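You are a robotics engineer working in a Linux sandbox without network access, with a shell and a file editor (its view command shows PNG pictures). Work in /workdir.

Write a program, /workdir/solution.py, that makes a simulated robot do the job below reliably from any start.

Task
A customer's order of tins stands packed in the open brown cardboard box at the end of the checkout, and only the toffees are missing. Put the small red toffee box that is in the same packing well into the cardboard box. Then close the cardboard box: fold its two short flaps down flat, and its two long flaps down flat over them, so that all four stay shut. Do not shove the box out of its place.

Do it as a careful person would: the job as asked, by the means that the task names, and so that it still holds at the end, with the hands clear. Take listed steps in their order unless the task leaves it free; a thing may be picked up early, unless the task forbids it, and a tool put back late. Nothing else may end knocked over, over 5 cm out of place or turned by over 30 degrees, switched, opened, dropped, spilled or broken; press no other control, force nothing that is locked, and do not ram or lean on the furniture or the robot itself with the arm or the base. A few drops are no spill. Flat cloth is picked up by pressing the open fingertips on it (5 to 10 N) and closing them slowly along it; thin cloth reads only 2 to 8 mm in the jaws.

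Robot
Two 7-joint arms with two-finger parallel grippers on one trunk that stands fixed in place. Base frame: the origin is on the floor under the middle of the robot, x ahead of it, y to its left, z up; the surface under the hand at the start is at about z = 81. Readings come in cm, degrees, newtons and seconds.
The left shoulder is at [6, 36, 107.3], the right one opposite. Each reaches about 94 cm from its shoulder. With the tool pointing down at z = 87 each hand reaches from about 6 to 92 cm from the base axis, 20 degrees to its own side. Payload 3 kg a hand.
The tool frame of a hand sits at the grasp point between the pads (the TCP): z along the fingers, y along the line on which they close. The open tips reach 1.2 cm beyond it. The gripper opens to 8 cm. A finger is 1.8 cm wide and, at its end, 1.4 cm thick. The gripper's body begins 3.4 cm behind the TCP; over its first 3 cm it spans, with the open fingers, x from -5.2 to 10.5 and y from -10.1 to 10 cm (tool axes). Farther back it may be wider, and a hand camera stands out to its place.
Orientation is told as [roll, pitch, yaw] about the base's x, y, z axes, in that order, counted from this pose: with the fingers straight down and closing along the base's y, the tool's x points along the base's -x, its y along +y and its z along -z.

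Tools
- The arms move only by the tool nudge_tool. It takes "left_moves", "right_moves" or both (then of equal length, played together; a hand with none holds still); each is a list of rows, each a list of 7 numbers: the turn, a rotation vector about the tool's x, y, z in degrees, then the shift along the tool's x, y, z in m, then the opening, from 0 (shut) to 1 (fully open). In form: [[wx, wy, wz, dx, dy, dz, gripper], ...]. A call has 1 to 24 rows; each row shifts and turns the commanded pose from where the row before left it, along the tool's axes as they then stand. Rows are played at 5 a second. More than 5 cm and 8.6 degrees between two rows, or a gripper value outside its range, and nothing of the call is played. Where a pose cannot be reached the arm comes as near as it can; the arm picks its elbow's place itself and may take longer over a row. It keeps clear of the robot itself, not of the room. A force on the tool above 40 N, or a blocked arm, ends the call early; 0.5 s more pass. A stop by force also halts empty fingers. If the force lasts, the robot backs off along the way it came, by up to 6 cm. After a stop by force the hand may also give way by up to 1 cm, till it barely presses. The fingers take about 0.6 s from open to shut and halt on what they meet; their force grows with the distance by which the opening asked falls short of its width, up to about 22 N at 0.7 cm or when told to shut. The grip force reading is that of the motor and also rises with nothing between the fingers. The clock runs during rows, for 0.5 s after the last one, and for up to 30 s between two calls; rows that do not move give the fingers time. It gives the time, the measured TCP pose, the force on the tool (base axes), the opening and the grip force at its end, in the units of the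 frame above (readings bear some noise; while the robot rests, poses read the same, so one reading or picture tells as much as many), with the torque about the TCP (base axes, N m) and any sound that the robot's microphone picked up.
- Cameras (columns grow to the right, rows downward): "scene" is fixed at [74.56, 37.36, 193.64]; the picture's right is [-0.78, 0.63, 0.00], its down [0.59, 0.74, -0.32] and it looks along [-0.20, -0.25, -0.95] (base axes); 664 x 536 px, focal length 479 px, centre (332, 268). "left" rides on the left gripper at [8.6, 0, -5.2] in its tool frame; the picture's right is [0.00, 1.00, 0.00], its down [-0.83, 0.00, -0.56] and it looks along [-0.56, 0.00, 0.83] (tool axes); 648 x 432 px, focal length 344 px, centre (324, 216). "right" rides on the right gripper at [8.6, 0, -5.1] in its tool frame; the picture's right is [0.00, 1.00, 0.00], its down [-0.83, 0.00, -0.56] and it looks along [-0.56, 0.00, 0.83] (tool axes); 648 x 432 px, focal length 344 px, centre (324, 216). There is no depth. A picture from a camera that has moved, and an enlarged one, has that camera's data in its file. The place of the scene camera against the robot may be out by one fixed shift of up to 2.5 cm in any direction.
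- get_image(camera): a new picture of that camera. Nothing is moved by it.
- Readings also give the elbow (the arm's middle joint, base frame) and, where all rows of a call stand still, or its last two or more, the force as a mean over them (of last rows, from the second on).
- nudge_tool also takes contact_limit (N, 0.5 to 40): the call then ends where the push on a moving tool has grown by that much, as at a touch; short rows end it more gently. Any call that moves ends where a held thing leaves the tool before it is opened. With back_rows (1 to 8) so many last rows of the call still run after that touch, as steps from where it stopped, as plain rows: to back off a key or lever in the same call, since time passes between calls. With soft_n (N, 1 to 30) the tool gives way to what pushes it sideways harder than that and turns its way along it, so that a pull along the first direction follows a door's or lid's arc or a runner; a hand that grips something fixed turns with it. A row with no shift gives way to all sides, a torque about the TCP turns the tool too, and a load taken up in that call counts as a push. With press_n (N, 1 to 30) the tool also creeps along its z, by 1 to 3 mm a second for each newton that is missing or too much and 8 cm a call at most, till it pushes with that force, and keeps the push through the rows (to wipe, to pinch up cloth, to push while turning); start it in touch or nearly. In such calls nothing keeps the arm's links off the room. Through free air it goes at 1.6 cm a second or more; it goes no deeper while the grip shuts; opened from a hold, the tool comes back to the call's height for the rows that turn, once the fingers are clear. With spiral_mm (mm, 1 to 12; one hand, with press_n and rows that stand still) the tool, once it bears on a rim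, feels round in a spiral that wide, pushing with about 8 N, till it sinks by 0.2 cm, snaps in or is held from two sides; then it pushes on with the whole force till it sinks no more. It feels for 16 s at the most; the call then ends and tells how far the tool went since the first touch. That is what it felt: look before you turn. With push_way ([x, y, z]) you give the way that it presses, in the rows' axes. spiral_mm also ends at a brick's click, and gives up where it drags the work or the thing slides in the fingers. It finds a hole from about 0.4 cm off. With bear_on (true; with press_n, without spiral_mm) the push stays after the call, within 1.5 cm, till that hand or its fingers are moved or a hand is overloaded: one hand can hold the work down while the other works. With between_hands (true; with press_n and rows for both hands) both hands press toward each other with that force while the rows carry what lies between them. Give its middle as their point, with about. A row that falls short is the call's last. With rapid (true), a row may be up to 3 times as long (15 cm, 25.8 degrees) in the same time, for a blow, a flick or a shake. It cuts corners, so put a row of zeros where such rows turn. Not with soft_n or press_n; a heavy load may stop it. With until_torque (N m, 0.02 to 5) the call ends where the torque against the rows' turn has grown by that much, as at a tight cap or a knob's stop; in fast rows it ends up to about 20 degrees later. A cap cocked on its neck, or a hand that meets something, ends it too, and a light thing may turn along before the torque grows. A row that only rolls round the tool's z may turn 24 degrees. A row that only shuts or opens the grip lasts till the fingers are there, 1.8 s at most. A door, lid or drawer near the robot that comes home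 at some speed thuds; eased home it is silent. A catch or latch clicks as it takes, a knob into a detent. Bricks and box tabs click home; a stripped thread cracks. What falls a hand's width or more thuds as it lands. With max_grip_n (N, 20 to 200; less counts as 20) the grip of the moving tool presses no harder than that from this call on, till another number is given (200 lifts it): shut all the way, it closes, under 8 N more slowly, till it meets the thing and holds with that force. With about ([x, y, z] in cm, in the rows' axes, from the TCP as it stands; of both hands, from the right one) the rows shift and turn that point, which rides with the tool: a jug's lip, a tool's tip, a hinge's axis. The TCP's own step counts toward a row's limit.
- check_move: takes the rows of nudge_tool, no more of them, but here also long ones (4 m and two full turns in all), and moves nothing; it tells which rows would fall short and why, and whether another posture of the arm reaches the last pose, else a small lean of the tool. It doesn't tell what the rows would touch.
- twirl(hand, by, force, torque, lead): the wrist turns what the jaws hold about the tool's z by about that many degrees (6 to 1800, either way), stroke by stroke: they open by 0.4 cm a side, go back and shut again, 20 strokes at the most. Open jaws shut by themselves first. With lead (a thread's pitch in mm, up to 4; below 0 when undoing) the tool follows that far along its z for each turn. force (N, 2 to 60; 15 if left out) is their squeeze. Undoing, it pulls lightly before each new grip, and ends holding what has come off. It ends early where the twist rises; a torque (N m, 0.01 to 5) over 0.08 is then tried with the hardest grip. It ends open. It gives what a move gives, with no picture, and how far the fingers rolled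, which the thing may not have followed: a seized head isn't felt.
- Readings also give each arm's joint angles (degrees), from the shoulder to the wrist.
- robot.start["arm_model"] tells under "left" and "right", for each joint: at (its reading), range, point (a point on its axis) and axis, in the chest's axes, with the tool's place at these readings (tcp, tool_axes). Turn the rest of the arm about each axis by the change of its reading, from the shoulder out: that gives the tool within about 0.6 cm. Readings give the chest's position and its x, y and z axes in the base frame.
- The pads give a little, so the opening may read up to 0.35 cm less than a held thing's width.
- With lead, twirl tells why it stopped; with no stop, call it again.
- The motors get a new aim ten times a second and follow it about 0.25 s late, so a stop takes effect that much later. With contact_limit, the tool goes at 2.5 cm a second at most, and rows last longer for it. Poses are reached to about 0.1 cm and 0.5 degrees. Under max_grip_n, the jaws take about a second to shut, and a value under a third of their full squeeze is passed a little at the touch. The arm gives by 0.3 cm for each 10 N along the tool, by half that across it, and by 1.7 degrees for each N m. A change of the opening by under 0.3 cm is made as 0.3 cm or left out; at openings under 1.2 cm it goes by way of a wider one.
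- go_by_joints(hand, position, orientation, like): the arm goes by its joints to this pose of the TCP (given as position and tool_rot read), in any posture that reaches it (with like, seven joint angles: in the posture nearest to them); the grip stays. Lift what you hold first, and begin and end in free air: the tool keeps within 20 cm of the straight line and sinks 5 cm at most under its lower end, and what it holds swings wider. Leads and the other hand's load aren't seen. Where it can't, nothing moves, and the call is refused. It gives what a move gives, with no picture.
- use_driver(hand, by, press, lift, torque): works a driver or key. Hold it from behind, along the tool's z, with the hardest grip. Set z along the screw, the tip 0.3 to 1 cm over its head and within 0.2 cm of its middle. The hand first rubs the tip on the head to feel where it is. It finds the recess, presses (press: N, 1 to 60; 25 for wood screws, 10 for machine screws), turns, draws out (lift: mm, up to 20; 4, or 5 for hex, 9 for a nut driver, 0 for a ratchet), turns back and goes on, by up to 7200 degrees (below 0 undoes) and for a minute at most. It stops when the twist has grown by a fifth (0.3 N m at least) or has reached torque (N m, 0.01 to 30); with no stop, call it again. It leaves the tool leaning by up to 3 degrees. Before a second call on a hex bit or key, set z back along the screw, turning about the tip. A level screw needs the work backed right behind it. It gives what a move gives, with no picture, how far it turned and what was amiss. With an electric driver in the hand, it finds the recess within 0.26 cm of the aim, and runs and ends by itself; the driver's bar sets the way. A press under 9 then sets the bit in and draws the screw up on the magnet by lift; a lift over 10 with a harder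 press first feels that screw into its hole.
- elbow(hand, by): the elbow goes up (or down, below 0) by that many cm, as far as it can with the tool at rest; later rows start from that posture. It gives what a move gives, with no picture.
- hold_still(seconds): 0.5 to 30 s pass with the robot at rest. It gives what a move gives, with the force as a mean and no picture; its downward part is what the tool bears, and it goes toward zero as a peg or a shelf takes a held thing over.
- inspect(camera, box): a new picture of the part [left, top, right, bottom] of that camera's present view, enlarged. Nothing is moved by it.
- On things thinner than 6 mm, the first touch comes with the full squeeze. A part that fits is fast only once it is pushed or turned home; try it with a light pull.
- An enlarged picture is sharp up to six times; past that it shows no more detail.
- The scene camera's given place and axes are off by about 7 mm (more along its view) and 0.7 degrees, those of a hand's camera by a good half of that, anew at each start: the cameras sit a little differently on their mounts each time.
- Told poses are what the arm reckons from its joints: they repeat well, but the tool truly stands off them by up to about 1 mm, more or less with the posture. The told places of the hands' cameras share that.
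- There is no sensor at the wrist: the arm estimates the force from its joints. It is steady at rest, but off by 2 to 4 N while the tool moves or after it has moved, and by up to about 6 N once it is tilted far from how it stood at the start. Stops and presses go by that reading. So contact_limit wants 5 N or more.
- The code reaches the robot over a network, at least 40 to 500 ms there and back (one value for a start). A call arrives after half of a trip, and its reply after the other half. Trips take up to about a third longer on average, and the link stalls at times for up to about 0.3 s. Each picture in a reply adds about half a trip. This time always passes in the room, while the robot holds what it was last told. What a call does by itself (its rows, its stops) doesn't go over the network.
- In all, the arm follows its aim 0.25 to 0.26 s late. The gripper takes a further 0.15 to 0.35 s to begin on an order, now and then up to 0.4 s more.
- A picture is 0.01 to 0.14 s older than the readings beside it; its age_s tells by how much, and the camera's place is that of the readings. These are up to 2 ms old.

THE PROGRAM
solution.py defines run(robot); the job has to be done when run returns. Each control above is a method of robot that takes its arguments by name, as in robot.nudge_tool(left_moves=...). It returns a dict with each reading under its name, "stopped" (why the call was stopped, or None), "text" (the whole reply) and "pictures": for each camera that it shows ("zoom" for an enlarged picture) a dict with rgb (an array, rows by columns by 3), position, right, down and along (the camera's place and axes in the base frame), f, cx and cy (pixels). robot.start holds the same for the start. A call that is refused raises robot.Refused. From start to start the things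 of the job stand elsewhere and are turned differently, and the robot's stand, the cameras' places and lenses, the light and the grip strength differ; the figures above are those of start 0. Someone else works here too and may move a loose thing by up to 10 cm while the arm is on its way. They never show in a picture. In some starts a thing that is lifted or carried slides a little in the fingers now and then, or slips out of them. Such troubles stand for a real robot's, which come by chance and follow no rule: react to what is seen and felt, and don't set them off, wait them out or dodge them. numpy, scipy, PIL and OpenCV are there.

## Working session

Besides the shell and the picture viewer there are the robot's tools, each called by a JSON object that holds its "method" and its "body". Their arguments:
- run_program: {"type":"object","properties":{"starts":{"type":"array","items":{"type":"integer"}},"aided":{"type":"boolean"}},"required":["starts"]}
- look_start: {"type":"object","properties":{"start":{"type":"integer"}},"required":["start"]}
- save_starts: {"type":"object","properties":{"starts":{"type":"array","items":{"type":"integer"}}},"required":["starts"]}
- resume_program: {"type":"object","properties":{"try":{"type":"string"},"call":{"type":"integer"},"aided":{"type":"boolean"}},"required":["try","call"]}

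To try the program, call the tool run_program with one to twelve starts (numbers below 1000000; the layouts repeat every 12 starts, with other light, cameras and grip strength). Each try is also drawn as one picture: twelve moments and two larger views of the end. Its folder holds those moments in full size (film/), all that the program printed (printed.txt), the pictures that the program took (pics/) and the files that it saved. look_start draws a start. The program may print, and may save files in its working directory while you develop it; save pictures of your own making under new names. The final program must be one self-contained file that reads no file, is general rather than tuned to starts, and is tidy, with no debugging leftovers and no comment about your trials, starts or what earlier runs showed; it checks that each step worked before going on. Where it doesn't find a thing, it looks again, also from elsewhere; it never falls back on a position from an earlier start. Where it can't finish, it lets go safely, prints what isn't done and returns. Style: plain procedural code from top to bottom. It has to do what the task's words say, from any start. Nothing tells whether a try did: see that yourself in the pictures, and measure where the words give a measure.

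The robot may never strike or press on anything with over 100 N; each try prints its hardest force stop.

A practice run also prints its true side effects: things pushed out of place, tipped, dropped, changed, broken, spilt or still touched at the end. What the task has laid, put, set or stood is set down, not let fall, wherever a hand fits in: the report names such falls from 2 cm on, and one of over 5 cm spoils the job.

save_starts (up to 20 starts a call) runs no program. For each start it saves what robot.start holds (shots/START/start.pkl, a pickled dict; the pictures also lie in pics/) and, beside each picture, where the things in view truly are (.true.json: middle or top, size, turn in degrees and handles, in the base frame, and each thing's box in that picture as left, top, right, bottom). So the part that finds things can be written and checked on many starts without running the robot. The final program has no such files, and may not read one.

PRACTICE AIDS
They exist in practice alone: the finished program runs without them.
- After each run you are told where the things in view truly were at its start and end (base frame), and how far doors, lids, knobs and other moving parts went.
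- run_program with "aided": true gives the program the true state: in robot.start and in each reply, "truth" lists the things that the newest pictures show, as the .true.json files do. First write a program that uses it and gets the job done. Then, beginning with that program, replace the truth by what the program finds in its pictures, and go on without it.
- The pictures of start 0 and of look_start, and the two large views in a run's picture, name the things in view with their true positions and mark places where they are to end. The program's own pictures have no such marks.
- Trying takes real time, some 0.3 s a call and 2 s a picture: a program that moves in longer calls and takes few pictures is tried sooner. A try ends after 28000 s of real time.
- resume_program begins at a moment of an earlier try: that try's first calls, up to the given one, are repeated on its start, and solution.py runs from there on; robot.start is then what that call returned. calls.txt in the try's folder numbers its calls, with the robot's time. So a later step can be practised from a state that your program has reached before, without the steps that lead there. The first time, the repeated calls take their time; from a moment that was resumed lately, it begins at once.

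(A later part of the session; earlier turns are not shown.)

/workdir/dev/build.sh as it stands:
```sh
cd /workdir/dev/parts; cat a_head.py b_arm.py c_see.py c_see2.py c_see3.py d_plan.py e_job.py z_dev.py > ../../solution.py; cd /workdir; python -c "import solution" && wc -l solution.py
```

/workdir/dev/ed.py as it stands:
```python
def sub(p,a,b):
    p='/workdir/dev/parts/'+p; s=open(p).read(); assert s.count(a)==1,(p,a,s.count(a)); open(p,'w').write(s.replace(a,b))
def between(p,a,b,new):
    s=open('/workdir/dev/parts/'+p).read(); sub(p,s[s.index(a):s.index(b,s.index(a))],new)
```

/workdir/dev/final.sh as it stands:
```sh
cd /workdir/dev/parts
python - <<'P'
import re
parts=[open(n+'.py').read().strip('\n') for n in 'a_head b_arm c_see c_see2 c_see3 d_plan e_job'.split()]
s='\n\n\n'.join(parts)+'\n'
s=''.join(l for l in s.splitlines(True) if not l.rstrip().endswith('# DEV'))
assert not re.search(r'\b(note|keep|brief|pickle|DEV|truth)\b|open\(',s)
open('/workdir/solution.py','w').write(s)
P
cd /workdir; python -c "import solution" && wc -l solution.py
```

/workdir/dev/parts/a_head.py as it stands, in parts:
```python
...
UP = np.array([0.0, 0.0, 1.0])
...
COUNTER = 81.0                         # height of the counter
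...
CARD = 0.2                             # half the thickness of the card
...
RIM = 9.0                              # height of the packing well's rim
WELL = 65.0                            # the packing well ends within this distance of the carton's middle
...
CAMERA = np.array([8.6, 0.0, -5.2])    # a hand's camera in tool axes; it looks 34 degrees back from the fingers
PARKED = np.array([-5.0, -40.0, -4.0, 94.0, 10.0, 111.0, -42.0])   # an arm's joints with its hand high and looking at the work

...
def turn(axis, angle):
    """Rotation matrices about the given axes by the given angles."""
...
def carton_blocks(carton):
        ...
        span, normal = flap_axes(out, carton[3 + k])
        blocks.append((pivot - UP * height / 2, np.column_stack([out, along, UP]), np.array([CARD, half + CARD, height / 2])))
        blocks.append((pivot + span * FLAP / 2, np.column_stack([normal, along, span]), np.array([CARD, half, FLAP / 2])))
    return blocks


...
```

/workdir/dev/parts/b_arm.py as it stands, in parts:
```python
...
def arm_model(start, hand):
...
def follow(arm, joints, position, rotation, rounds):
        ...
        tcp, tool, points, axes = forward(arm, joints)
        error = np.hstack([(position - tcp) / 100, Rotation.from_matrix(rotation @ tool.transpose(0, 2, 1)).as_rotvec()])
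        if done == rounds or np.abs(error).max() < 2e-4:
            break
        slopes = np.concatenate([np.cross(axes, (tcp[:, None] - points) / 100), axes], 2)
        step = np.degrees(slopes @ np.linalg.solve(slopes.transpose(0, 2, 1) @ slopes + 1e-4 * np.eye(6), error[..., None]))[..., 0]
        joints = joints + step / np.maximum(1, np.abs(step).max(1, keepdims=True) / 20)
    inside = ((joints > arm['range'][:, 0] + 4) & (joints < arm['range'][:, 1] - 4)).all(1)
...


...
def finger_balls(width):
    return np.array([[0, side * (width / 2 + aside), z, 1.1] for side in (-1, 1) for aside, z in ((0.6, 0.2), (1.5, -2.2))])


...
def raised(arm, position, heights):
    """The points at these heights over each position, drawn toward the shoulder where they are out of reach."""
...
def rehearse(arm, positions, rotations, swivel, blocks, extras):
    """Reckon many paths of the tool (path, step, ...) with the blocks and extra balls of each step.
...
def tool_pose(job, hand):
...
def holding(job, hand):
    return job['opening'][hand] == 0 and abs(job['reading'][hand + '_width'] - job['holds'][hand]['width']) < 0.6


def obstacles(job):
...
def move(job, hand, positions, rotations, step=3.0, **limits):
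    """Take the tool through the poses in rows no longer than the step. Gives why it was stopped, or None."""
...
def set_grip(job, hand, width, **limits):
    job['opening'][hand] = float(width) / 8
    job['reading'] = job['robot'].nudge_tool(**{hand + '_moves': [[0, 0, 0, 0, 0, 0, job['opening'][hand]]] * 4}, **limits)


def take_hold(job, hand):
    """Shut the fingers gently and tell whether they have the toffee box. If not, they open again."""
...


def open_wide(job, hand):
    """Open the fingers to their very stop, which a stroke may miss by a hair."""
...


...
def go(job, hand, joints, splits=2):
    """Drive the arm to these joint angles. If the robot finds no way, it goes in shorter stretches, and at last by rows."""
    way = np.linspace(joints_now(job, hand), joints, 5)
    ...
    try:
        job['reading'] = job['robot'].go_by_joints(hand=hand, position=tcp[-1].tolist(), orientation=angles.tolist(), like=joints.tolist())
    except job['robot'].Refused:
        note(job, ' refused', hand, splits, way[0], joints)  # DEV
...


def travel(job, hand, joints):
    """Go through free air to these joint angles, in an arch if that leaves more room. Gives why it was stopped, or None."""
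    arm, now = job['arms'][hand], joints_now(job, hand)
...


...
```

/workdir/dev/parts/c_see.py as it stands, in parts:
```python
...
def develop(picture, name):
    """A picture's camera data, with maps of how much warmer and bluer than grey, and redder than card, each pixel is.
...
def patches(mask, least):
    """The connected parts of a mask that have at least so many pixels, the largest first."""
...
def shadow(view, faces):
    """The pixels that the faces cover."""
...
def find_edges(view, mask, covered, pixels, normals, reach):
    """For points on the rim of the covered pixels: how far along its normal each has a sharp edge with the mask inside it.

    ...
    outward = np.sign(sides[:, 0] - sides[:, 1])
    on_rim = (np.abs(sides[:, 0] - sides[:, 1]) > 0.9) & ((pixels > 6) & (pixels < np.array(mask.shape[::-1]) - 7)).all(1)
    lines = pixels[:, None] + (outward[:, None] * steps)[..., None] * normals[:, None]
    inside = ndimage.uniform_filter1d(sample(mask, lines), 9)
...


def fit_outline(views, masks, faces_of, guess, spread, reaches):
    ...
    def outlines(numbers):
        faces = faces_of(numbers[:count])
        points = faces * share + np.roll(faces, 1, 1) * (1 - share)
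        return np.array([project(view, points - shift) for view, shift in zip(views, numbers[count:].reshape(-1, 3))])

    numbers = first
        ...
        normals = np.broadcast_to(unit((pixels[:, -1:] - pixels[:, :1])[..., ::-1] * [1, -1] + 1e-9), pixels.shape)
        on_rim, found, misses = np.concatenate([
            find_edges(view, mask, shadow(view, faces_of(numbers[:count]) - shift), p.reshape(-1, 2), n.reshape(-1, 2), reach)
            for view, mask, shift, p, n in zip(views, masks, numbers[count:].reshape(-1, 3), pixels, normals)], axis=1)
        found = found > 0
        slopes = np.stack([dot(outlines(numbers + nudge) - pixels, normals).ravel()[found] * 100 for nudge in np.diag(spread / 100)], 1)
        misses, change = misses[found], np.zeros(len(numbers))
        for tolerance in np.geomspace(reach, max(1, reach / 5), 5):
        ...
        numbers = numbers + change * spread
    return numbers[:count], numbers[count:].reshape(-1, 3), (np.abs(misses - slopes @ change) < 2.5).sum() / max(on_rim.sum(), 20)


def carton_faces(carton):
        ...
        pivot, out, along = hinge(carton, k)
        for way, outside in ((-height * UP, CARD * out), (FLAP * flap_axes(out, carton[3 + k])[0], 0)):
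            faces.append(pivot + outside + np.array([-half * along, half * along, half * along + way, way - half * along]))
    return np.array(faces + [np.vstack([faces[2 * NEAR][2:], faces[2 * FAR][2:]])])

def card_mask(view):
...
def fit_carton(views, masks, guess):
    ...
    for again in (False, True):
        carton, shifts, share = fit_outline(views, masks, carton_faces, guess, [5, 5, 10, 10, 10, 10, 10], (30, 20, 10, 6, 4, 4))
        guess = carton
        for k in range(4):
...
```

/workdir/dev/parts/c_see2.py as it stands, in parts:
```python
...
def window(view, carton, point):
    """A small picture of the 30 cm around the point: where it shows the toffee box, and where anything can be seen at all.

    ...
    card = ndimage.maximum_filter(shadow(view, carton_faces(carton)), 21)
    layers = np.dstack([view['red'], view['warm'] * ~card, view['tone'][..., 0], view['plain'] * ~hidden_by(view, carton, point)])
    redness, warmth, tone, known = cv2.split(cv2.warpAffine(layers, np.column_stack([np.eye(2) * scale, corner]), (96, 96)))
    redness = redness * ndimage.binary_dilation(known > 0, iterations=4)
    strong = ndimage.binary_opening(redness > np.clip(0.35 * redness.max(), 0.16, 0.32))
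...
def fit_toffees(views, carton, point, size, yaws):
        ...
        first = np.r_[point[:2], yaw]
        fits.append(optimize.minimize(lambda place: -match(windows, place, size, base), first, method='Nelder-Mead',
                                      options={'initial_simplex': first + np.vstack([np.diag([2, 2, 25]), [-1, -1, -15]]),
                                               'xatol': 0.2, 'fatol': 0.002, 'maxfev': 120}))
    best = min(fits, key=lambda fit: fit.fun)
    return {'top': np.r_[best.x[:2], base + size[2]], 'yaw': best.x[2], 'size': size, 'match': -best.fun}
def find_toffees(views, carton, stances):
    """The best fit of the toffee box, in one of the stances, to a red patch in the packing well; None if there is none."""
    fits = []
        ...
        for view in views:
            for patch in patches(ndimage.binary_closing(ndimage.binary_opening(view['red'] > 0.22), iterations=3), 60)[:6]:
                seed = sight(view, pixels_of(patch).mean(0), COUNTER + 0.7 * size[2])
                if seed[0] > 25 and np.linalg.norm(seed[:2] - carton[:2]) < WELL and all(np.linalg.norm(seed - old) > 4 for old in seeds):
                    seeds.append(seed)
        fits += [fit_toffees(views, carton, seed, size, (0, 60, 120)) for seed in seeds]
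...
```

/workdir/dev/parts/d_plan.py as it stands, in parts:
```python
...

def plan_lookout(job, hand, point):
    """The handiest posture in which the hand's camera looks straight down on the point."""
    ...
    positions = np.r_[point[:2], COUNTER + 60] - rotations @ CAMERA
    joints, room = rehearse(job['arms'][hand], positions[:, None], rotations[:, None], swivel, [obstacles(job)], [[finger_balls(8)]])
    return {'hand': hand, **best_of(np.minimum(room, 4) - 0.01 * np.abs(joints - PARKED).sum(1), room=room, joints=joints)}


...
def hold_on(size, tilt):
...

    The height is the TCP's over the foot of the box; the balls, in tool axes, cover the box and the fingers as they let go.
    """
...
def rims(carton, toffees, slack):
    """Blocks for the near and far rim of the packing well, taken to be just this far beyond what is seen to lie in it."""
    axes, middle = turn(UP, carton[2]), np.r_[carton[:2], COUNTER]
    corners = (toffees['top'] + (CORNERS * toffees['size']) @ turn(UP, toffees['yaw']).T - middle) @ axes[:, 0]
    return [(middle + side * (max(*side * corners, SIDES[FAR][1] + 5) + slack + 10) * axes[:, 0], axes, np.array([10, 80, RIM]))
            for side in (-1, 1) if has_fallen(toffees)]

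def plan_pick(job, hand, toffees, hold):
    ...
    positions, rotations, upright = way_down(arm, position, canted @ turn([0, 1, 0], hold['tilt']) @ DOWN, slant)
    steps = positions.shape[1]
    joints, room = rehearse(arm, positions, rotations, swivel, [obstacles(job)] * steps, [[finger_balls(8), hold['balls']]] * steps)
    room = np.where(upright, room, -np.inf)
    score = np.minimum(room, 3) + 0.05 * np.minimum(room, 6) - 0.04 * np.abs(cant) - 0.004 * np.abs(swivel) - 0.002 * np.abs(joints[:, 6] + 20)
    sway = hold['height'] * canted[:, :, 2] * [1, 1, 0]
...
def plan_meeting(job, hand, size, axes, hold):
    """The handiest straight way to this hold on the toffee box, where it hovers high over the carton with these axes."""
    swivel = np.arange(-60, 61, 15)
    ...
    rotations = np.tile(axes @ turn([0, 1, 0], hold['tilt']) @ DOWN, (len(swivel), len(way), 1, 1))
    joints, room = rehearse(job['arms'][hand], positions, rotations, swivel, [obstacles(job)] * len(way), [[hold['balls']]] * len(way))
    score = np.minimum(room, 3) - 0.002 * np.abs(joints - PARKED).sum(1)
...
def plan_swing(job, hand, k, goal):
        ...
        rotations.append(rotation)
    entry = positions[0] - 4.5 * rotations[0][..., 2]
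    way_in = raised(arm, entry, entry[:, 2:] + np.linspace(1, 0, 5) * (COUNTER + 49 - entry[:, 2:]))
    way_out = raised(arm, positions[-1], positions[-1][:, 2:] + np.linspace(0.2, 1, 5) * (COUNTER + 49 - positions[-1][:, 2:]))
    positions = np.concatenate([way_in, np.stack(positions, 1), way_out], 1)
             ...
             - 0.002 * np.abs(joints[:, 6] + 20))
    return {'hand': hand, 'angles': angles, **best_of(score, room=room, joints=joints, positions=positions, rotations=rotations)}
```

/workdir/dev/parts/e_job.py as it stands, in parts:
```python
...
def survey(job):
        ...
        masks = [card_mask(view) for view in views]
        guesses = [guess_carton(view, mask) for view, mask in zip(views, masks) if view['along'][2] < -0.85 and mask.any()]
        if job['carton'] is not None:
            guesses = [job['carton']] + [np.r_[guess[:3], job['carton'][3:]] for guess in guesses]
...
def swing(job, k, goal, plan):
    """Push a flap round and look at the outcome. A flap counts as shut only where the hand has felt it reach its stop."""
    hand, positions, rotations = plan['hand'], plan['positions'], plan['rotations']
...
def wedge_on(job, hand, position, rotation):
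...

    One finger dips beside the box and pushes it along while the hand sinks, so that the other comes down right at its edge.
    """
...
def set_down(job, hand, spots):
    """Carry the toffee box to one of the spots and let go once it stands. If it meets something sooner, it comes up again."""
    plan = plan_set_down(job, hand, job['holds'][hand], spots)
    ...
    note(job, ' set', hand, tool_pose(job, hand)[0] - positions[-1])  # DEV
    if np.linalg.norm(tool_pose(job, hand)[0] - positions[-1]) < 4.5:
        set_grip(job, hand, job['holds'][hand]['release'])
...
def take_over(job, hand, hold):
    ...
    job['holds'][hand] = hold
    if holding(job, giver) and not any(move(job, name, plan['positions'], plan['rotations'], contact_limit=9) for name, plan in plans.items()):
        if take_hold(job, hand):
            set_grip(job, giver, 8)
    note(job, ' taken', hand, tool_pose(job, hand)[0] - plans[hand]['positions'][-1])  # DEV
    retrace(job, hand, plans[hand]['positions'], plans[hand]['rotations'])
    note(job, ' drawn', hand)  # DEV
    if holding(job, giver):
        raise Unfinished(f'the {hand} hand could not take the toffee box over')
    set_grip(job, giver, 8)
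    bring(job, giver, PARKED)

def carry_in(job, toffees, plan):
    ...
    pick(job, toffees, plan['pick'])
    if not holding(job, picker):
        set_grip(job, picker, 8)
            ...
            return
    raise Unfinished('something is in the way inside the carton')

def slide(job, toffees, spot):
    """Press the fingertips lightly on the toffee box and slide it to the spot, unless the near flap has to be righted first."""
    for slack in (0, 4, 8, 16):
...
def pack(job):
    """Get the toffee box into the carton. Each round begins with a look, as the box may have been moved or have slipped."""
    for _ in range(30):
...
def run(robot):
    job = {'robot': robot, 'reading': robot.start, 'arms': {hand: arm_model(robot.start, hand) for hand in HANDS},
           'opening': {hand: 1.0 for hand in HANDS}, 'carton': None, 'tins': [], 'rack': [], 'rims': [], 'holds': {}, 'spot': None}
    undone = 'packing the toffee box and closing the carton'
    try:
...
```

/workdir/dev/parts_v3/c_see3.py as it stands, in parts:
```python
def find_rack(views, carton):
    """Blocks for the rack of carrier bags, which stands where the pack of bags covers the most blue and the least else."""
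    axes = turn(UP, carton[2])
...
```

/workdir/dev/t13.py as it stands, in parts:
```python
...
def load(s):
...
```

```bash
cd /workdir; cp solution.py /tmp/pre_wrap.py; PYTHONPATH=dev python - <<'E'
from ed import *
A,B,C,C2,C3,D,E_='a_head.py b_arm.py c_see.py c_see2.py c_see3.py d_plan.py e_job.py'.split()
sub(A,"PARKED = np.array([-5.0, -40.0, -4.0, 94.0, 10.0, 111.0, -42.0])   # an arm's joints with its hand high and looking at the work","# An arm's joint angles with its hand high and looking at the work.\nPARKED = np.array([-5.0, -40.0, -4.0, 94.0, 10.0, 111.0, -42.0])")
sub(A,"np.column_stack([out, along, UP]), np.array([CARD, half + CARD","np.column_stack([out, along, UP]),\n                       np.array([CARD, half + CARD")
sub(A,"np.column_stack([normal, along, span]), np.array(","np.column_stack([normal, along, span]),\n                       np.array(")
sub(B,"(position - tcp) / 100, Rotation.from_matrix(","(position - tcp) / 100,\n                           Rotation.from_matrix(")
sub(B,"""        step = np.degrees(slopes @ np.linalg.solve(slopes.transpose(0, 2, 1) @ slopes + 1e-4 * np.eye(6), error[..., None]))[..., 0]
""","""        damped = slopes.transpose(0, 2, 1) @ slopes + 1e-4 * np.eye(6)
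        step = np.degrees(slopes @ np.linalg.solve(damped, error[..., None]))[..., 0]
""")
sub(B,"z, 1.1] for side in (-1, 1) for aside","z, 1.1]\n                     for side in (-1, 1) for aside")
sub(B,"""    job['reading'] = job['robot'].nudge_tool(**{hand + '_moves': [[0, 0, 0, 0, 0, 0, job['opening'][hand]]] * 4}, **limits)
""","""    rows = [[0, 0, 0, 0, 0, 0, job['opening'][hand]]] * 4
    job['reading'] = job['robot'].nudge_tool(**{hand + '_moves': rows}, **limits)
""")
sub(B,"Drive the arm to these joint angles. If the robot finds no way, it goes in shorter stretches, and at last by rows.","Drive the arm to these joint angles; where the robot finds no way, in shorter stretches and at last by rows.")
sub(B,"position=tcp[-1].tolist(), orientation=angles.tolist(), like","position=tcp[-1].tolist(), orientation=angles.tolist(),\n                                                   like")
sub(B,"Go through free air to these joint angles, in an arch if that leaves more room. Gives why it was stopped, or None.","Go to these joint angles, in an arch if that leaves more room. Gives why it was stopped, or None.")
sub(C,"For points on the rim of the covered pixels: how far along its normal each has a sharp edge with the mask inside it.","From points on the rim of the covered pixels, search along the normals for a sharp edge with the mask inside it.")
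sub(C,"""    on_rim = (np.abs(sides[:, 0] - sides[:, 1]) > 0.9) & ((pixels > 6) & (pixels < np.array(mask.shape[::-1]) - 7)).all(1)
""","""    in_picture = ((pixels > 6) & (pixels < np.array(mask.shape[::-1]) - 7)).all(1)
    on_rim = (np.abs(sides[:, 0] - sides[:, 1]) > 0.9) & in_picture
""")
sub(C,"""        on_rim, found, misses = np.concatenate([
            find_edges(view, mask, shadow(view, faces_of(numbers[:count]) - shift), p.reshape(-1, 2), n.reshape(-1, 2), reach)
""","""        faces = faces_of(numbers[:count])
        on_rim, found, misses = np.concatenate([
            find_edges(view, mask, shadow(view, faces - shift), p.reshape(-1, 2), n.reshape(-1, 2), reach)
""")
sub(C,"ravel()[found] * 100 for nudge","ravel()[found] * 100\n                           for nudge")
sub(C,"""    return numbers[:count], numbers[count:].reshape(-1, 3), (np.abs(misses - slopes @ change) < 2.5).sum() / max(on_rim.sum(), 20)
""","""    fitting = np.abs(misses - slopes @ change) < 2.5
    return numbers[:count], numbers[count:].reshape(-1, 3), fitting.sum() / max(on_rim.sum(), 20)
""")
sub(C,"""        for way, outside in""","""        end = half * along
        for way, outside in""")
sub(C,"np.array([-half * along, half * along, half * along + way, way - half * along])","np.array([-end, end, way + end, way - end])")
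sub(C,"carton_faces, guess, [5, 5, 10, 10, 10, 10, 10], (30, 20, 10, 6, 4, 4))","carton_faces, guess,\n                                            spread=[5, 5, 10, 10, 10, 10, 10], reaches=(30, 20, 10, 6, 4, 4))")
sub(C2,"A small picture of the 30 cm around the point: where it shows the toffee box, and where anything can be seen at all.","A small picture of the 30 cm around the point: where it shows the toffee box, and where it could show it at all.")
sub(C2,"""    layers = np.dstack([view['red'], view['warm'] * ~card, view['tone'][..., 0], view['plain'] * ~hidden_by(view, carton, point)])
    redness, warmth, tone, known = cv2.split(cv2.warpAffine(layers, np.column_stack([np.eye(2) * scale, corner]), (96, 96)))
""","""    visible = view['plain'] * ~hidden_by(view, carton, point)
    layers = np.dstack([view['red'], view['warm'] * ~card, view['tone'][..., 0], visible])
    cutting = cv2.warpAffine(layers, np.column_stack([np.eye(2) * scale, corner]), (96, 96))
    redness, warmth, tone, known = cv2.split(cutting)
""")
sub(C2,"""        fits.append(optimize.minimize(lambda place: -match(windows, place, size, base), first, method='Nelder-Mead',
                                      options={'initial_simplex': first + np.vstack([np.diag([2, 2, 25]), [-1, -1, -15]]),
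                                               'xatol': 0.2, 'fatol': 0.002, 'maxfev': 120}))
""","""        simplex = first + np.vstack([np.diag([2, 2, 25]), [-1, -1, -15]])
        options = {'initial_simplex': simplex, 'xatol': 0.2, 'fatol': 0.002, 'maxfev': 120}
        fits.append(optimize.minimize(lambda place: -match(windows, place, size, base), first,
                                      method='Nelder-Mead', options=options))
""")
sub(C2,"to a red patch in the packing well; None if there is none.","to a red patch in the packing well, or None.")
sub(C2,"""            for patch in patches(ndimage.binary_closing(ndimage.binary_opening(view['red'] > 0.22), iterations=3), 60)[:6]:
""","""            red = ndimage.binary_closing(ndimage.binary_opening(view['red'] > 0.22), iterations=3)
            for patch in patches(red, 60)[:6]:
""")
sub(C2,"""                if seed[0] > 25 and np.linalg.norm(seed[:2] - carton[:2]) < WELL and all(np.linalg.norm(seed - old) > 4 for old in seeds):
""","""                in_well = seed[0] > 25 and np.linalg.norm(seed[:2] - carton[:2]) < WELL
                if in_well and all(np.linalg.norm(seed - old) > 4 for old in seeds):
""")
sub(C3,"Blocks for the rack of carrier bags, which stands where the pack of bags covers the most blue and the least else.","Blocks for the rack of carrier bags, placed where its pack of bags covers the most blue and the least else.")
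sub(D,"""    joints, room = rehearse(job['arms'][hand], positions[:, None], rotations[:, None], swivel, [obstacles(job)], [[finger_balls(8)]])
    return {'hand': hand, **best_of(np.minimum(room, 4) - 0.01 * np.abs(joints - PARKED).sum(1), room=room, joints=joints)}
""","""    joints, room = room_along(job, hand, positions[:, None], rotations[:, None], swivel, finger_balls(8))
    score = np.minimum(room, 4) - 0.01 * np.abs(joints - PARKED).sum(1)
    return {'hand': hand, **best_of(score, room=room, joints=joints)}
""")
sub(D,'''def plan_lookout''','''def room_along(job, hand, positions, rotations, swivel, *extra):
    """Rehearse paths during which nothing but this arm moves."""
    steps = positions.shape[1]
    return rehearse(job['arms'][hand], positions, rotations, swivel, [obstacles(job)] * steps, [extra] * steps)


def plan_lookout''')
sub(D,"The height is the TCP's over the foot of the box; the balls, in tool axes, cover the box and the fingers as they let go.","The height is the TCP's over the foot of the box; the balls cover the box and the fingers as they let go.")
sub(D,"Blocks for the near and far rim of the packing well, taken to be just this far beyond what is seen to lie in it.","Blocks for the near and far rim of the packing well, taken to be this far beyond what is seen to lie in it.")
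sub(D,"+ slack + 10) * axes[:, 0], axes, np.array([10, 80, RIM]))\n            for side","+ slack + 10) * axes[:, 0],\n             axes, np.array([10, 80, RIM])) for side")
sub(D,"""    steps = positions.shape[1]
    joints, room = rehearse(arm, positions, rotations, swivel, [obstacles(job)] * steps, [[finger_balls(8), hold['balls']]] * steps)
""","""    joints, room = room_along(job, hand, positions, rotations, swivel, finger_balls(8), hold['balls'])
""")
sub(D,"score = np.minimum(room, 3) + 0.05 * np.minimum(room, 6) - 0.04 * np.abs(cant) - 0.004 * np.abs(swivel) - 0.002 * np.abs(joints[:, 6] + 20)","score = (np.minimum(room, 3) + 0.05 * np.minimum(room, 6) - 0.04 * np.abs(cant) - 0.004 * np.abs(swivel)\n             - 0.002 * np.abs(joints[:, 6] + 20))")
sub(D,"""    steps = positions.shape[1]
    joints, room = rehearse(arm, positions, rotations, swivel, [obstacles(job)] * steps, [[hold['balls']]] * steps)
""","""    joints, room = room_along(job, hand, positions, rotations, swivel, hold['balls'])
""")
sub(D,"""    steps = positions.shape[1]
    joints, room = rehearse(arm, positions, rotations, swivel, [obstacles(job)] * steps, [[finger_balls(4)]] * steps)
""","""    joints, room = room_along(job, hand, positions, rotations, swivel, finger_balls(4))
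""")
sub(D,"on the toffee box, where it hovers high over the carton with these axes.","on the toffee box, as it hovers over the carton with these axes.")
sub(D,"rehearse(job['arms'][hand], positions, rotations, swivel, [obstacles(job)] * len(way), [[hold['balls']]] * len(way))","room_along(job, hand, positions, rotations, swivel, hold['balls'])")
sub(D,"""    entry = positions[0] - 4.5 * rotations[0][..., 2]
""","""    entry, end = positions[0] - 4.5 * rotations[0][..., 2], positions[-1]
""")
sub(D,"raised(arm, positions[-1], positions[-1][:, 2:] + np.linspace(0.2, 1, 5) * (COUNTER + 49 - positions[-1][:, 2:]))","raised(arm, end, end[:, 2:] + np.linspace(0.2, 1, 5) * (COUNTER + 49 - end[:, 2:]))")
sub(D,"'angles': angles, **best_of","'angles': angles,\n            **best_of")
sub(E_,"for view, mask in zip(views, masks) if view['along']","for view, mask in zip(views, masks)\n                   if view['along']")
sub(E_,"Push a flap round and look at the outcome. A flap counts as shut only where the hand has felt it reach its stop.","Push a flap round to the goal, feeling for its stop if it is to shut, and look at the outcome.")
sub(E_,"One finger dips beside the box and pushes it along while the hand sinks, so that the other comes down right at its edge.","One finger dips beside the box and pushes it along as the hand sinks, so that the other comes down at its very edge.")
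sub(E_,"Carry the toffee box to one of the spots and let go once it stands. If it meets something sooner, it comes up again.","Carry the toffee box to one of the spots and let go once it stands. If it meets something sooner, it comes back.")
sub(E_,"""    if holding(job, giver) and not any(move(job, name, plan['positions'], plan['rotations'], contact_limit=9) for name, plan in plans.items()):
        if take_hold(job, hand):
            set_grip(job, giver, 8)
""","""    stops = (move(job, name, plan['positions'], plan['rotations'], contact_limit=9) for name, plan in plans.items())
    if holding(job, giver) and not any(stops) and take_hold(job, hand):
        set_grip(job, giver, 8)
""")
sub(E_,"Press the fingertips lightly on the toffee box and slide it to the spot, unless the near flap has to be righted first.","Slide the toffee box to the spot under the fingertips, or first right the near flap if that is in the way.")
sub(E_,"Get the toffee box into the carton. Each round begins with a look, as the box may have been moved or have slipped.","Get the toffee box into the carton. Each round begins with a look, as it may have slipped or been moved.")
sub(E_,"'carton': None, 'tins': [], 'rack': [], 'rims': [], 'holds': {}, 'spot': None}","'holds': {},\n           'carton': None, 'views': [], 'tins': [], 'rack': [], 'rims': [], 'spot': None}")
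E
bash dev/final.sh; awk 'length>120{print FNR": "$0}' solution.py; cat > /tmp/cmp.py <<'E'
import sys,importlib.util,pickle,glob,numpy as np
def mod(p):
    s=importlib.util.spec_from_file_location('m',p); m=importlib.util.module_from_spec(s); s.loader.exec_module(m); return m
def flat(x):
    if isinstance(x,dict): return [v for k in sorted(x) for v in flat(x[k])]
    if isinstance(x,(list,tuple)): return [v for y in x for v in flat(y)]
    if isinstance(x,str): return [hash(x)%997]
    return np.nan_to_num(np.ravel(np.array(x,float)),neginf=-1e9).tolist()
def outputs(S,s):
    fs=sorted(glob.glob(f'/workdir/runs/012_start{s}/keep_*.pkl')); k=pickle.load(open(fs[0],'rb'))
    start={**k['reading'],'arm_model':k['arm_model']}
    views=[S.develop(p,n) for n,p in k['pictures'].items()]; masks=[S.card_mask(v) for v in views]
    fit=S.fit_carton(views,masks,S.guess_carton(views[0],masks[0])); c=fit[0]; t=S.find_toffees(views,c,S.STANCES)
    job={'arms':{h:S.arm_model(start,h) for h in S.HANDS},'carton':c,'rims':[],'rack':S.find_rack(views,c),'tins':[]}
    f={**t,'size':S.FLAT,'top':t['top']-8.8*S.UP}
    return flat([fit,t,S.rims(c,f,0),S.plan_packing(job,t),S.plan_lookout(job,'left',c),S.plan_swing(job,'left',1,-90),S.plan_slide(job,'right',f,S.spot_beside(c,t['top'])),S.plan_meeting(job,'left',S.UPRIGHT,S.turn([1,0,0],-55),S.hold_on(S.UPRIGHT,0))])
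for s in (49,56):
    a,b=outputs(mod(sys.argv[1]),s),outputs(mod('/workdir/solution.py'),s); print(len(a),len(b),np.abs(np.array(a)-b).max())
E
python /tmp/cmp.py /tmp/pre_wrap.py
```

```text
1169 solution.py
1040:     """Carry the toffee box to one of the spots and let go once it stands. If it meets something sooner, it comes back."""
1275 1275 0.0
1275 1275 0.0
```

```bash
cd /workdir; PYTHONPATH=dev python - <<'E'
from ed import *
B,E_='b_arm.py','e_job.py'
sub(B,"""    return job['opening'][hand] == 0 and abs(job['reading'][hand + '_width'] - job['holds'][hand]['width']) < 0.6
""","""    shut = job['opening'][hand] == 0 and hand in job['holds']
    return shut and abs(job['reading'][hand + '_width'] - job['holds'][hand]['width']) < 0.6
""")
between(B,'def take_hold','def open_wide','''def check_hold(job, hand):
    """Tell whether the hand has the toffee box. If not, its fingers open."""
    if holding(job, hand):
        return True
    if job['opening'][hand] == 0:
        print(f'The {hand} hand has missed or lost the toffee box.')
    if job['opening'][hand] < 1:
        set_grip(job, hand, 8)
    return False


def take_hold(job, hand):
    set_grip(job, hand, 0, max_grip_n=20)
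    return check_hold(job, hand)


''')
sub(E_,"""    if holding(job, giver):
        raise Unfinished(f'the {hand} hand could not take the toffee box over')
    set_grip(job, giver, 8)
""","""    if check_hold(job, giver):
        raise Unfinished(f'the {hand} hand could not take the toffee box over')
""")
between(E_,"    if not holding(job, picker):","    raise Unfinished('something is in","""    if check_hold(job, picker) and picker != hand:
        take_over(job, hand, plan['hold'])
    for _ in range(3):
        if check_hold(job, hand):
            set_down(job, hand, floor_spots(job['carton']))
        survey(job)
        if not check_hold(job, hand):
            return
""")
sub(E_,"    if np.linalg.norm(tool_pose(job, hand)[0] - positions[-1]) < 4.5:","    if holding(job, hand) and np.linalg.norm(tool_pose(job, hand)[0] - positions[-1]) < 4.5:")
sub(E_,"Carry the toffee box to one of the spots and let go once it stands. If it meets something sooner, it comes back.","Stand the toffee box on one of the spots and let go. If it meets something on the way, it comes up again.")
E
bash dev/final.sh; awk 'length>120{print FNR": "$0}' solution.py; sed -n '/^# -* the toffee box/,$p' solution.py
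```

```text
1174 solution.py
# ---------------------------------------------------------------- the toffee box

def wedge_on(job, hand, position, rotation):
    """Get the open fingers down over the box where it lies flat and is as wide as they open. Tells whether they are on.

    One finger dips beside the box and pushes it along as the hand sinks, so that the other comes down at its very edge.
    """
    for side in (1, -1, 1, -1):
        open_wide(job, hand)
        across, corner = side * rotation[:, 1], np.array([0.85, side * 4, TIP])
        edge = (position + rotation @ corner) * [1, 1, 0] + (COUNTER + FLAT[2]) * UP
        # Each step: how far the finger's corner is beside the edge and over it, and the cant of the hand.
        beside, over, cant = np.array([[1.2, 1.0, 6], [1.2, -0.4, 6], [0, -0.4, 6], [0.1, 0, 1.8], [-1.2, -0.4, 1.8]]).T
        rotations = turn(np.cross(UP, across), cant) @ rotation
        positions = edge + beside[:, None] * across + over[:, None] * UP - rotations @ corner
        if move(job, hand, positions[:3], rotations[:3], step=0.4, contact_limit=8):
            return False
        move(job, hand, positions[3:], rotations[3:], step=0.1)
        move(job, hand, [positions[-1]] * 7, [rotations[-1]] * 7, press_n=24, push_way=(-UP @ rotation).tolist())
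        position = position - 1.2 * across
        if tool_pose(job, hand)[0][2] < positions[-1][2] - 0.8:
            return not move(job, hand, [position], [rotation], step=0.3)
        move(job, hand, [positions[-1] + 2 * UP], [rotation])
    return False


def grip(job, hand, toffees, position, rotation, sway):
    """From just over the toffee box, take hold of it and lift it a little."""
    if is_flat(toffees):
        astride = wedge_on(job, hand, position, rotation)
    else:
        astride = not move(job, hand, [position, position + sway], [rotation] * 2, contact_limit=7)
    if astride:
        take_hold(job, hand)
    move(job, hand, [tool_pose(job, hand)[0] + 3 * UP], [rotation], step=0.5)


def pick(job, toffees, plan):
    """Go down, look again, grip the toffee box and lift it. The hand comes back empty if the box is not as expected."""
    hand, positions, rotations = plan['hand'], plan['positions'], plan['rotations']
    bring(job, hand, plan['joints'])
    stopped = move(job, hand, positions[:-4], rotations[:-4], contact_limit=10)
    seen = find_toffees([photograph(job, hand)], job['carton'], [toffees['size']])
    if seen and not stopped:
        shift, spin = seen['top'] - toffees['top'], half_turn(seen['yaw'] - toffees['yaw'])
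        if is_flat(toffees):   # one of its ends is out of this picture
            shift = dot(shift, rotations[-1][:, 1]) * rotations[-1][:, 1]
        if np.linalg.norm(shift) < 2.5 and abs(spin) < 20:
            share = np.clip(np.arange(DESCENT) - DESCENT + 5, 0, 2) / 2
            positions, rotations = positions + share[:, None] * shift, turn(UP, share * spin) @ rotations
            if not move(job, hand, positions[-4:-1], rotations[-4:-1], contact_limit=7):
                grip(job, hand, toffees, positions[-1], rotations[-1], plan['sway'])
    retrace(job, hand, positions, rotations)


def set_down(job, hand, spots):
    """Stand the toffee box on one of the spots and let go. If it meets something on the way, it comes up again."""
    plan = plan_set_down(job, hand, job['holds'][hand], spots)
    if plan['room'] < 0 or travel(job, hand, plan['joints']):
        return
    positions, rotations = plan['positions'], plan['rotations']
    if not move(job, hand, positions[:-1], rotations[:-1], contact_limit=10):
        move(job, hand, [positions[-1], positions[-1] - 1.5 * UP], [rotations[-1]] * 2, step=0.3, contact_limit=6)
    if holding(job, hand) and np.linalg.norm(tool_pose(job, hand)[0] - positions[-1]) < 4.5:
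        set_grip(job, hand, job['holds'][hand]['release'])
    retrace(job, hand, positions, rotations)


def take_over(job, hand, hold):
    """The other hand holds the flat box out; this one takes it by its end and draws it from between those fingers."""
    giver, side = other(hand), job['arms'][hand]['side']
    plans = {giver: plan_meeting(job, giver, FLAT, turn(UP, 90 * side) @ turn([0, 1, 0], -35), job['holds'][giver]),
             hand: plan_meeting(job, hand, UPRIGHT, turn([1, 0, 0], -55 * side), hold)}
    if min(plan['room'] for plan in plans.values()) < 0:
        raise Unfinished('the hands have no room to pass the toffee box')
    for name in (hand, giver):
        bring(job, name, plans[name]['joints'])
    set_grip(job, hand, hold['release'])
    job['holds'][hand] = hold
    stops = (move(job, name, plan['positions'], plan['rotations'], contact_limit=9) for name, plan in plans.items())
    if holding(job, giver) and not any(stops) and take_hold(job, hand):
        set_grip(job, giver, 8)
    retrace(job, hand, plans[hand]['positions'], plans[hand]['rotations'])
    if check_hold(job, giver):
        raise Unfinished(f'the {hand} hand could not take the toffee box over')
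    bring(job, giver, PARKED)


def carry_in(job, toffees, plan):
    """Pick the toffee box up as planned and stand it in the carton, with a look after each try."""
    hand, picker = plan['hand'], plan['pick']['hand']
    job['holds'][picker] = plan['pick']['hold']
    pick(job, toffees, plan['pick'])
    if check_hold(job, picker) and picker != hand:
        take_over(job, hand, plan['hold'])
    for _ in range(3):
        if check_hold(job, hand):
            set_down(job, hand, floor_spots(job['carton']))
        survey(job)
        if not check_hold(job, hand):
            return
    raise Unfinished('something is in the way inside the carton')


def slide(job, toffees, spot):
    """Slide the toffee box to the spot under the fingertips, or first right the near flap if that is in the way."""
    for slack in (0, 4, 8, 16):
        job['rims'] = rims(job['carton'], toffees, slack)
        plan = max((plan_slide(job, hand, toffees, spot) for hand in HANDS), key=lambda plan: plan['score'])
        if plan['room'] > 0.5:
            break
    hand, positions, rotations = plan['hand'], plan['positions'], plan['rotations']
    if plan['room'] < 0.5 and job['carton'][3 + NEAR] > ASIDE[0] - 8:
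        swing(job, NEAR, 0, best_swing(job, NEAR, 0))
        return
    if plan['room'] < -1:
        raise Unfinished('no arm has room to reach the toffee box')
    bring(job, hand, plan['joints'])
    set_grip(job, hand, 4 if is_flat(toffees) else 0)
    if move(job, hand, positions[:DESCENT - 1], rotations[:DESCENT - 1], contact_limit=8):
        retrace(job, hand, positions[:DESCENT], rotations[:DESCENT])
    else:
        move(job, hand, [positions[DESCENT - 1] - UP], [rotations[DESCENT - 1]], step=0.3, contact_limit=6)
        level = (tool_pose(job, hand)[0] - positions[DESCENT]) * UP
        move(job, hand, positions[DESCENT:-DESCENT] + level, rotations[DESCENT:-DESCENT], step=0.7,
             press_n=7, push_way=(-UP @ rotations[DESCENT]).tolist())
        retrace(job, hand, positions[:-DESCENT:-1], rotations[:-DESCENT:-1])
    set_grip(job, hand, 8)
    survey(job)


def pack(job):
    """Get the toffee box into the carton. Each round begins with a look, as it may have slipped or been moved."""
    for _ in range(30):
        toffees, carton = locate_toffees(job), job['carton']
        if in_carton(carton, toffees['top']):
            return
        job['spot'], job['rims'] = spot_beside(carton, toffees['top']), rims(carton, toffees, 0)
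        handy = np.linalg.norm((toffees['top'] - job['spot'])[:2]) < 4
        plan = plan_packing(job, toffees) if handy or not is_flat(toffees) else {'room': -np.inf}
        if plan['room'] < 0 and handy:
            raise Unfinished('no arm has room to take the toffee box into the carton')
        if plan['room'] < 0:
            slide(job, toffees, job['spot'])
        elif plan['aside'] > carton[3 + NEAR]:
            bend_aside(job, NEAR, plan['aside'])
        else:
            carry_in(job, toffees, plan)
    raise Unfinished('the toffee box could not be brought into the carton')


# ---------------------------------------------------------------- the job

def let_go(job):
    """Stand what a hand still holds on the counter, and clear the hands."""
    try:
        for hand in HANDS:
            if holding(job, hand):
                set_down(job, hand, job['spot'][None])
        park(job)
    except (Unfinished, job['robot'].Refused) as why:
        print('The hands could not be cleared:', why)


def run(robot):
    job = {'robot': robot, 'reading': robot.start, 'arms': {hand: arm_model(robot.start, hand) for hand in HANDS},
           'opening': {hand: 1.0 for hand in HANDS}, 'holds': {},
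           'carton': None, 'views': [], 'tins': [], 'rack': [], 'rims': [], 'spot': None}
    undone = 'packing the toffee box and closing the carton'
    try:
        survey(job)
        job['rack'] = find_rack(job['views'], job['carton'])
        for view in peer(job, job['carton']):
            job['tins'] = find_tins(view, job['carton'])
        pack(job)
        undone = 'closing the carton'
        close(job, (NEAR, FAR))
        close(job, (RIGHT, LEFT))
        print('The toffee box is packed and the carton is shut.')
    except (Unfinished, robot.Refused) as why:
        print(f'Not done: {undone}; {why}.')
        let_go(job)
```

```bash
cd /workdir; PYTHONPATH=dev python - <<'E'
from ed import *
sub('e_job.py',"""        job['spot'], job['rims'] = spot_beside(carton, toffees['top']), rims(carton, toffees, 0)
""","""        if job['spot'] is None:
            job['spot'] = spot_beside(carton, toffees['top'])
        job['rims'] = rims(carton, toffees, 0)
""")
E
bash dev/build.sh; sed -n 24,40p runs/032_start67/calls.txt
```

```text
1238 solution.py
24 69.7 s nudge_tool
25 71.8 s nudge_tool
26 74.1 s nudge_tool
27 76.8 s hold_still
28 78.4 s nudge_tool
29 79.9 s nudge_tool
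30 82.2 s go_by_joints
31 82.4 s get_image
32 82.8 s get_image
33 83.1 s get_image
34 84.9 s nudge_tool
35 87.7 s go_by_joints
36 87.9 s get_image
37 91.1 s go_by_joints
```

```bash
cd /workdir && ls dev dev/parts && wc -l dev/parts/*.py solution.py && cat dev/final.sh dev/build.sh && ls runs | tail -20
```

```text
dev:
a.png
b.png
build.sh
common.py
d_plan_shut.py
ds.py
ed.py
final.sh
good_v1.py
good_v3.py
kin.py
kin2.py
lib0.py
log.sh
m_left0.png
m_left1.png
m_right0.png
m_right1.png
m_scene0.png
m_scene1.png
mont.py
parts
parts_v1
parts_v2
parts_v3
slips.py
t1.py
t10.py
t11.py
t12.py
t13.py
t14.py
t15.py
t16.py
t17.py
t18.py
t19.py
t2.py
t20.py
t21.py
t22.py
t23.py
t24.py
t25.py
t26.py
t27.py
t28.py
t29.py
t3.py
t30.py
t31.py
t3lib.py
t4.py
t5.py
t6.py
t7.py
t8.py
t9.py
tr.py
v1.py
v10.py
v11.py
v2.py
v3.py
v4.py
v5.py
v6.py
v7.py
v8.py
v9.py
x_grip.py

dev/parts:
a_head.py
b_arm.py
c_see.py
c_see2.py
c_see3.py
c_truth.py
d_plan.py
e_job.py
e_job0.py
x_drop.py
x_flat.py
x_grip.py
x_look.py
x_open.py
x_probe.py
z_dev.py
   126 dev/parts/a_head.py
   244 dev/parts/b_arm.py
   160 dev/parts/c_see.py
    98 dev/parts/c_see2.py
    33 dev/parts/c_see3.py
    10 dev/parts/c_truth.py
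   215 dev/parts/d_plan.py
   328 dev/parts/e_job.py
   142 dev/parts/e_job0.py
    15 dev/parts/x_drop.py
    33 dev/parts/x_flat.py
    19 dev/parts/x_grip.py
    28 dev/parts/x_look.py
    11 dev/parts/x_open.py
    20 dev/parts/x_probe.py
    34 dev/parts/z_dev.py
  1238 solution.py
  2754 total
cd /workdir/dev/parts
python - <<'P'
import re
parts=[open(n+'.py').read().strip('\n') for n in 'a_head b_arm c_see c_see2 c_see3 d_plan e_job'.split()]
s='\n\n\n'.join(parts)+'\n'
s=''.join(l for l in s.splitlines(True) if not l.rstrip().endswith('# DEV'))
assert not re.search(r'\b(note|keep|brief|pickle|DEV|truth)\b|open\(',s)
open('/workdir/solution.py','w').write(s)
P
cd /workdir; python -c "import solution" && wc -l solution.py
cd /workdir/dev/parts; cat a_head.py b_arm.py c_see.py c_see2.py c_see3.py d_plan.py e_job.py z_dev.py > ../../solution.py; cd /workdir; python -c "import solution" && wc -l solution.py
032_start65
032_start66
032_start67
032_start68
032_start69
033_start50
033_start56
033_start68
034_start100
034_start101
034_start102
034_start103
034_start104
034_start105
034_start106
034_start107
034_start108
034_start109
034_start110
034_start111
```

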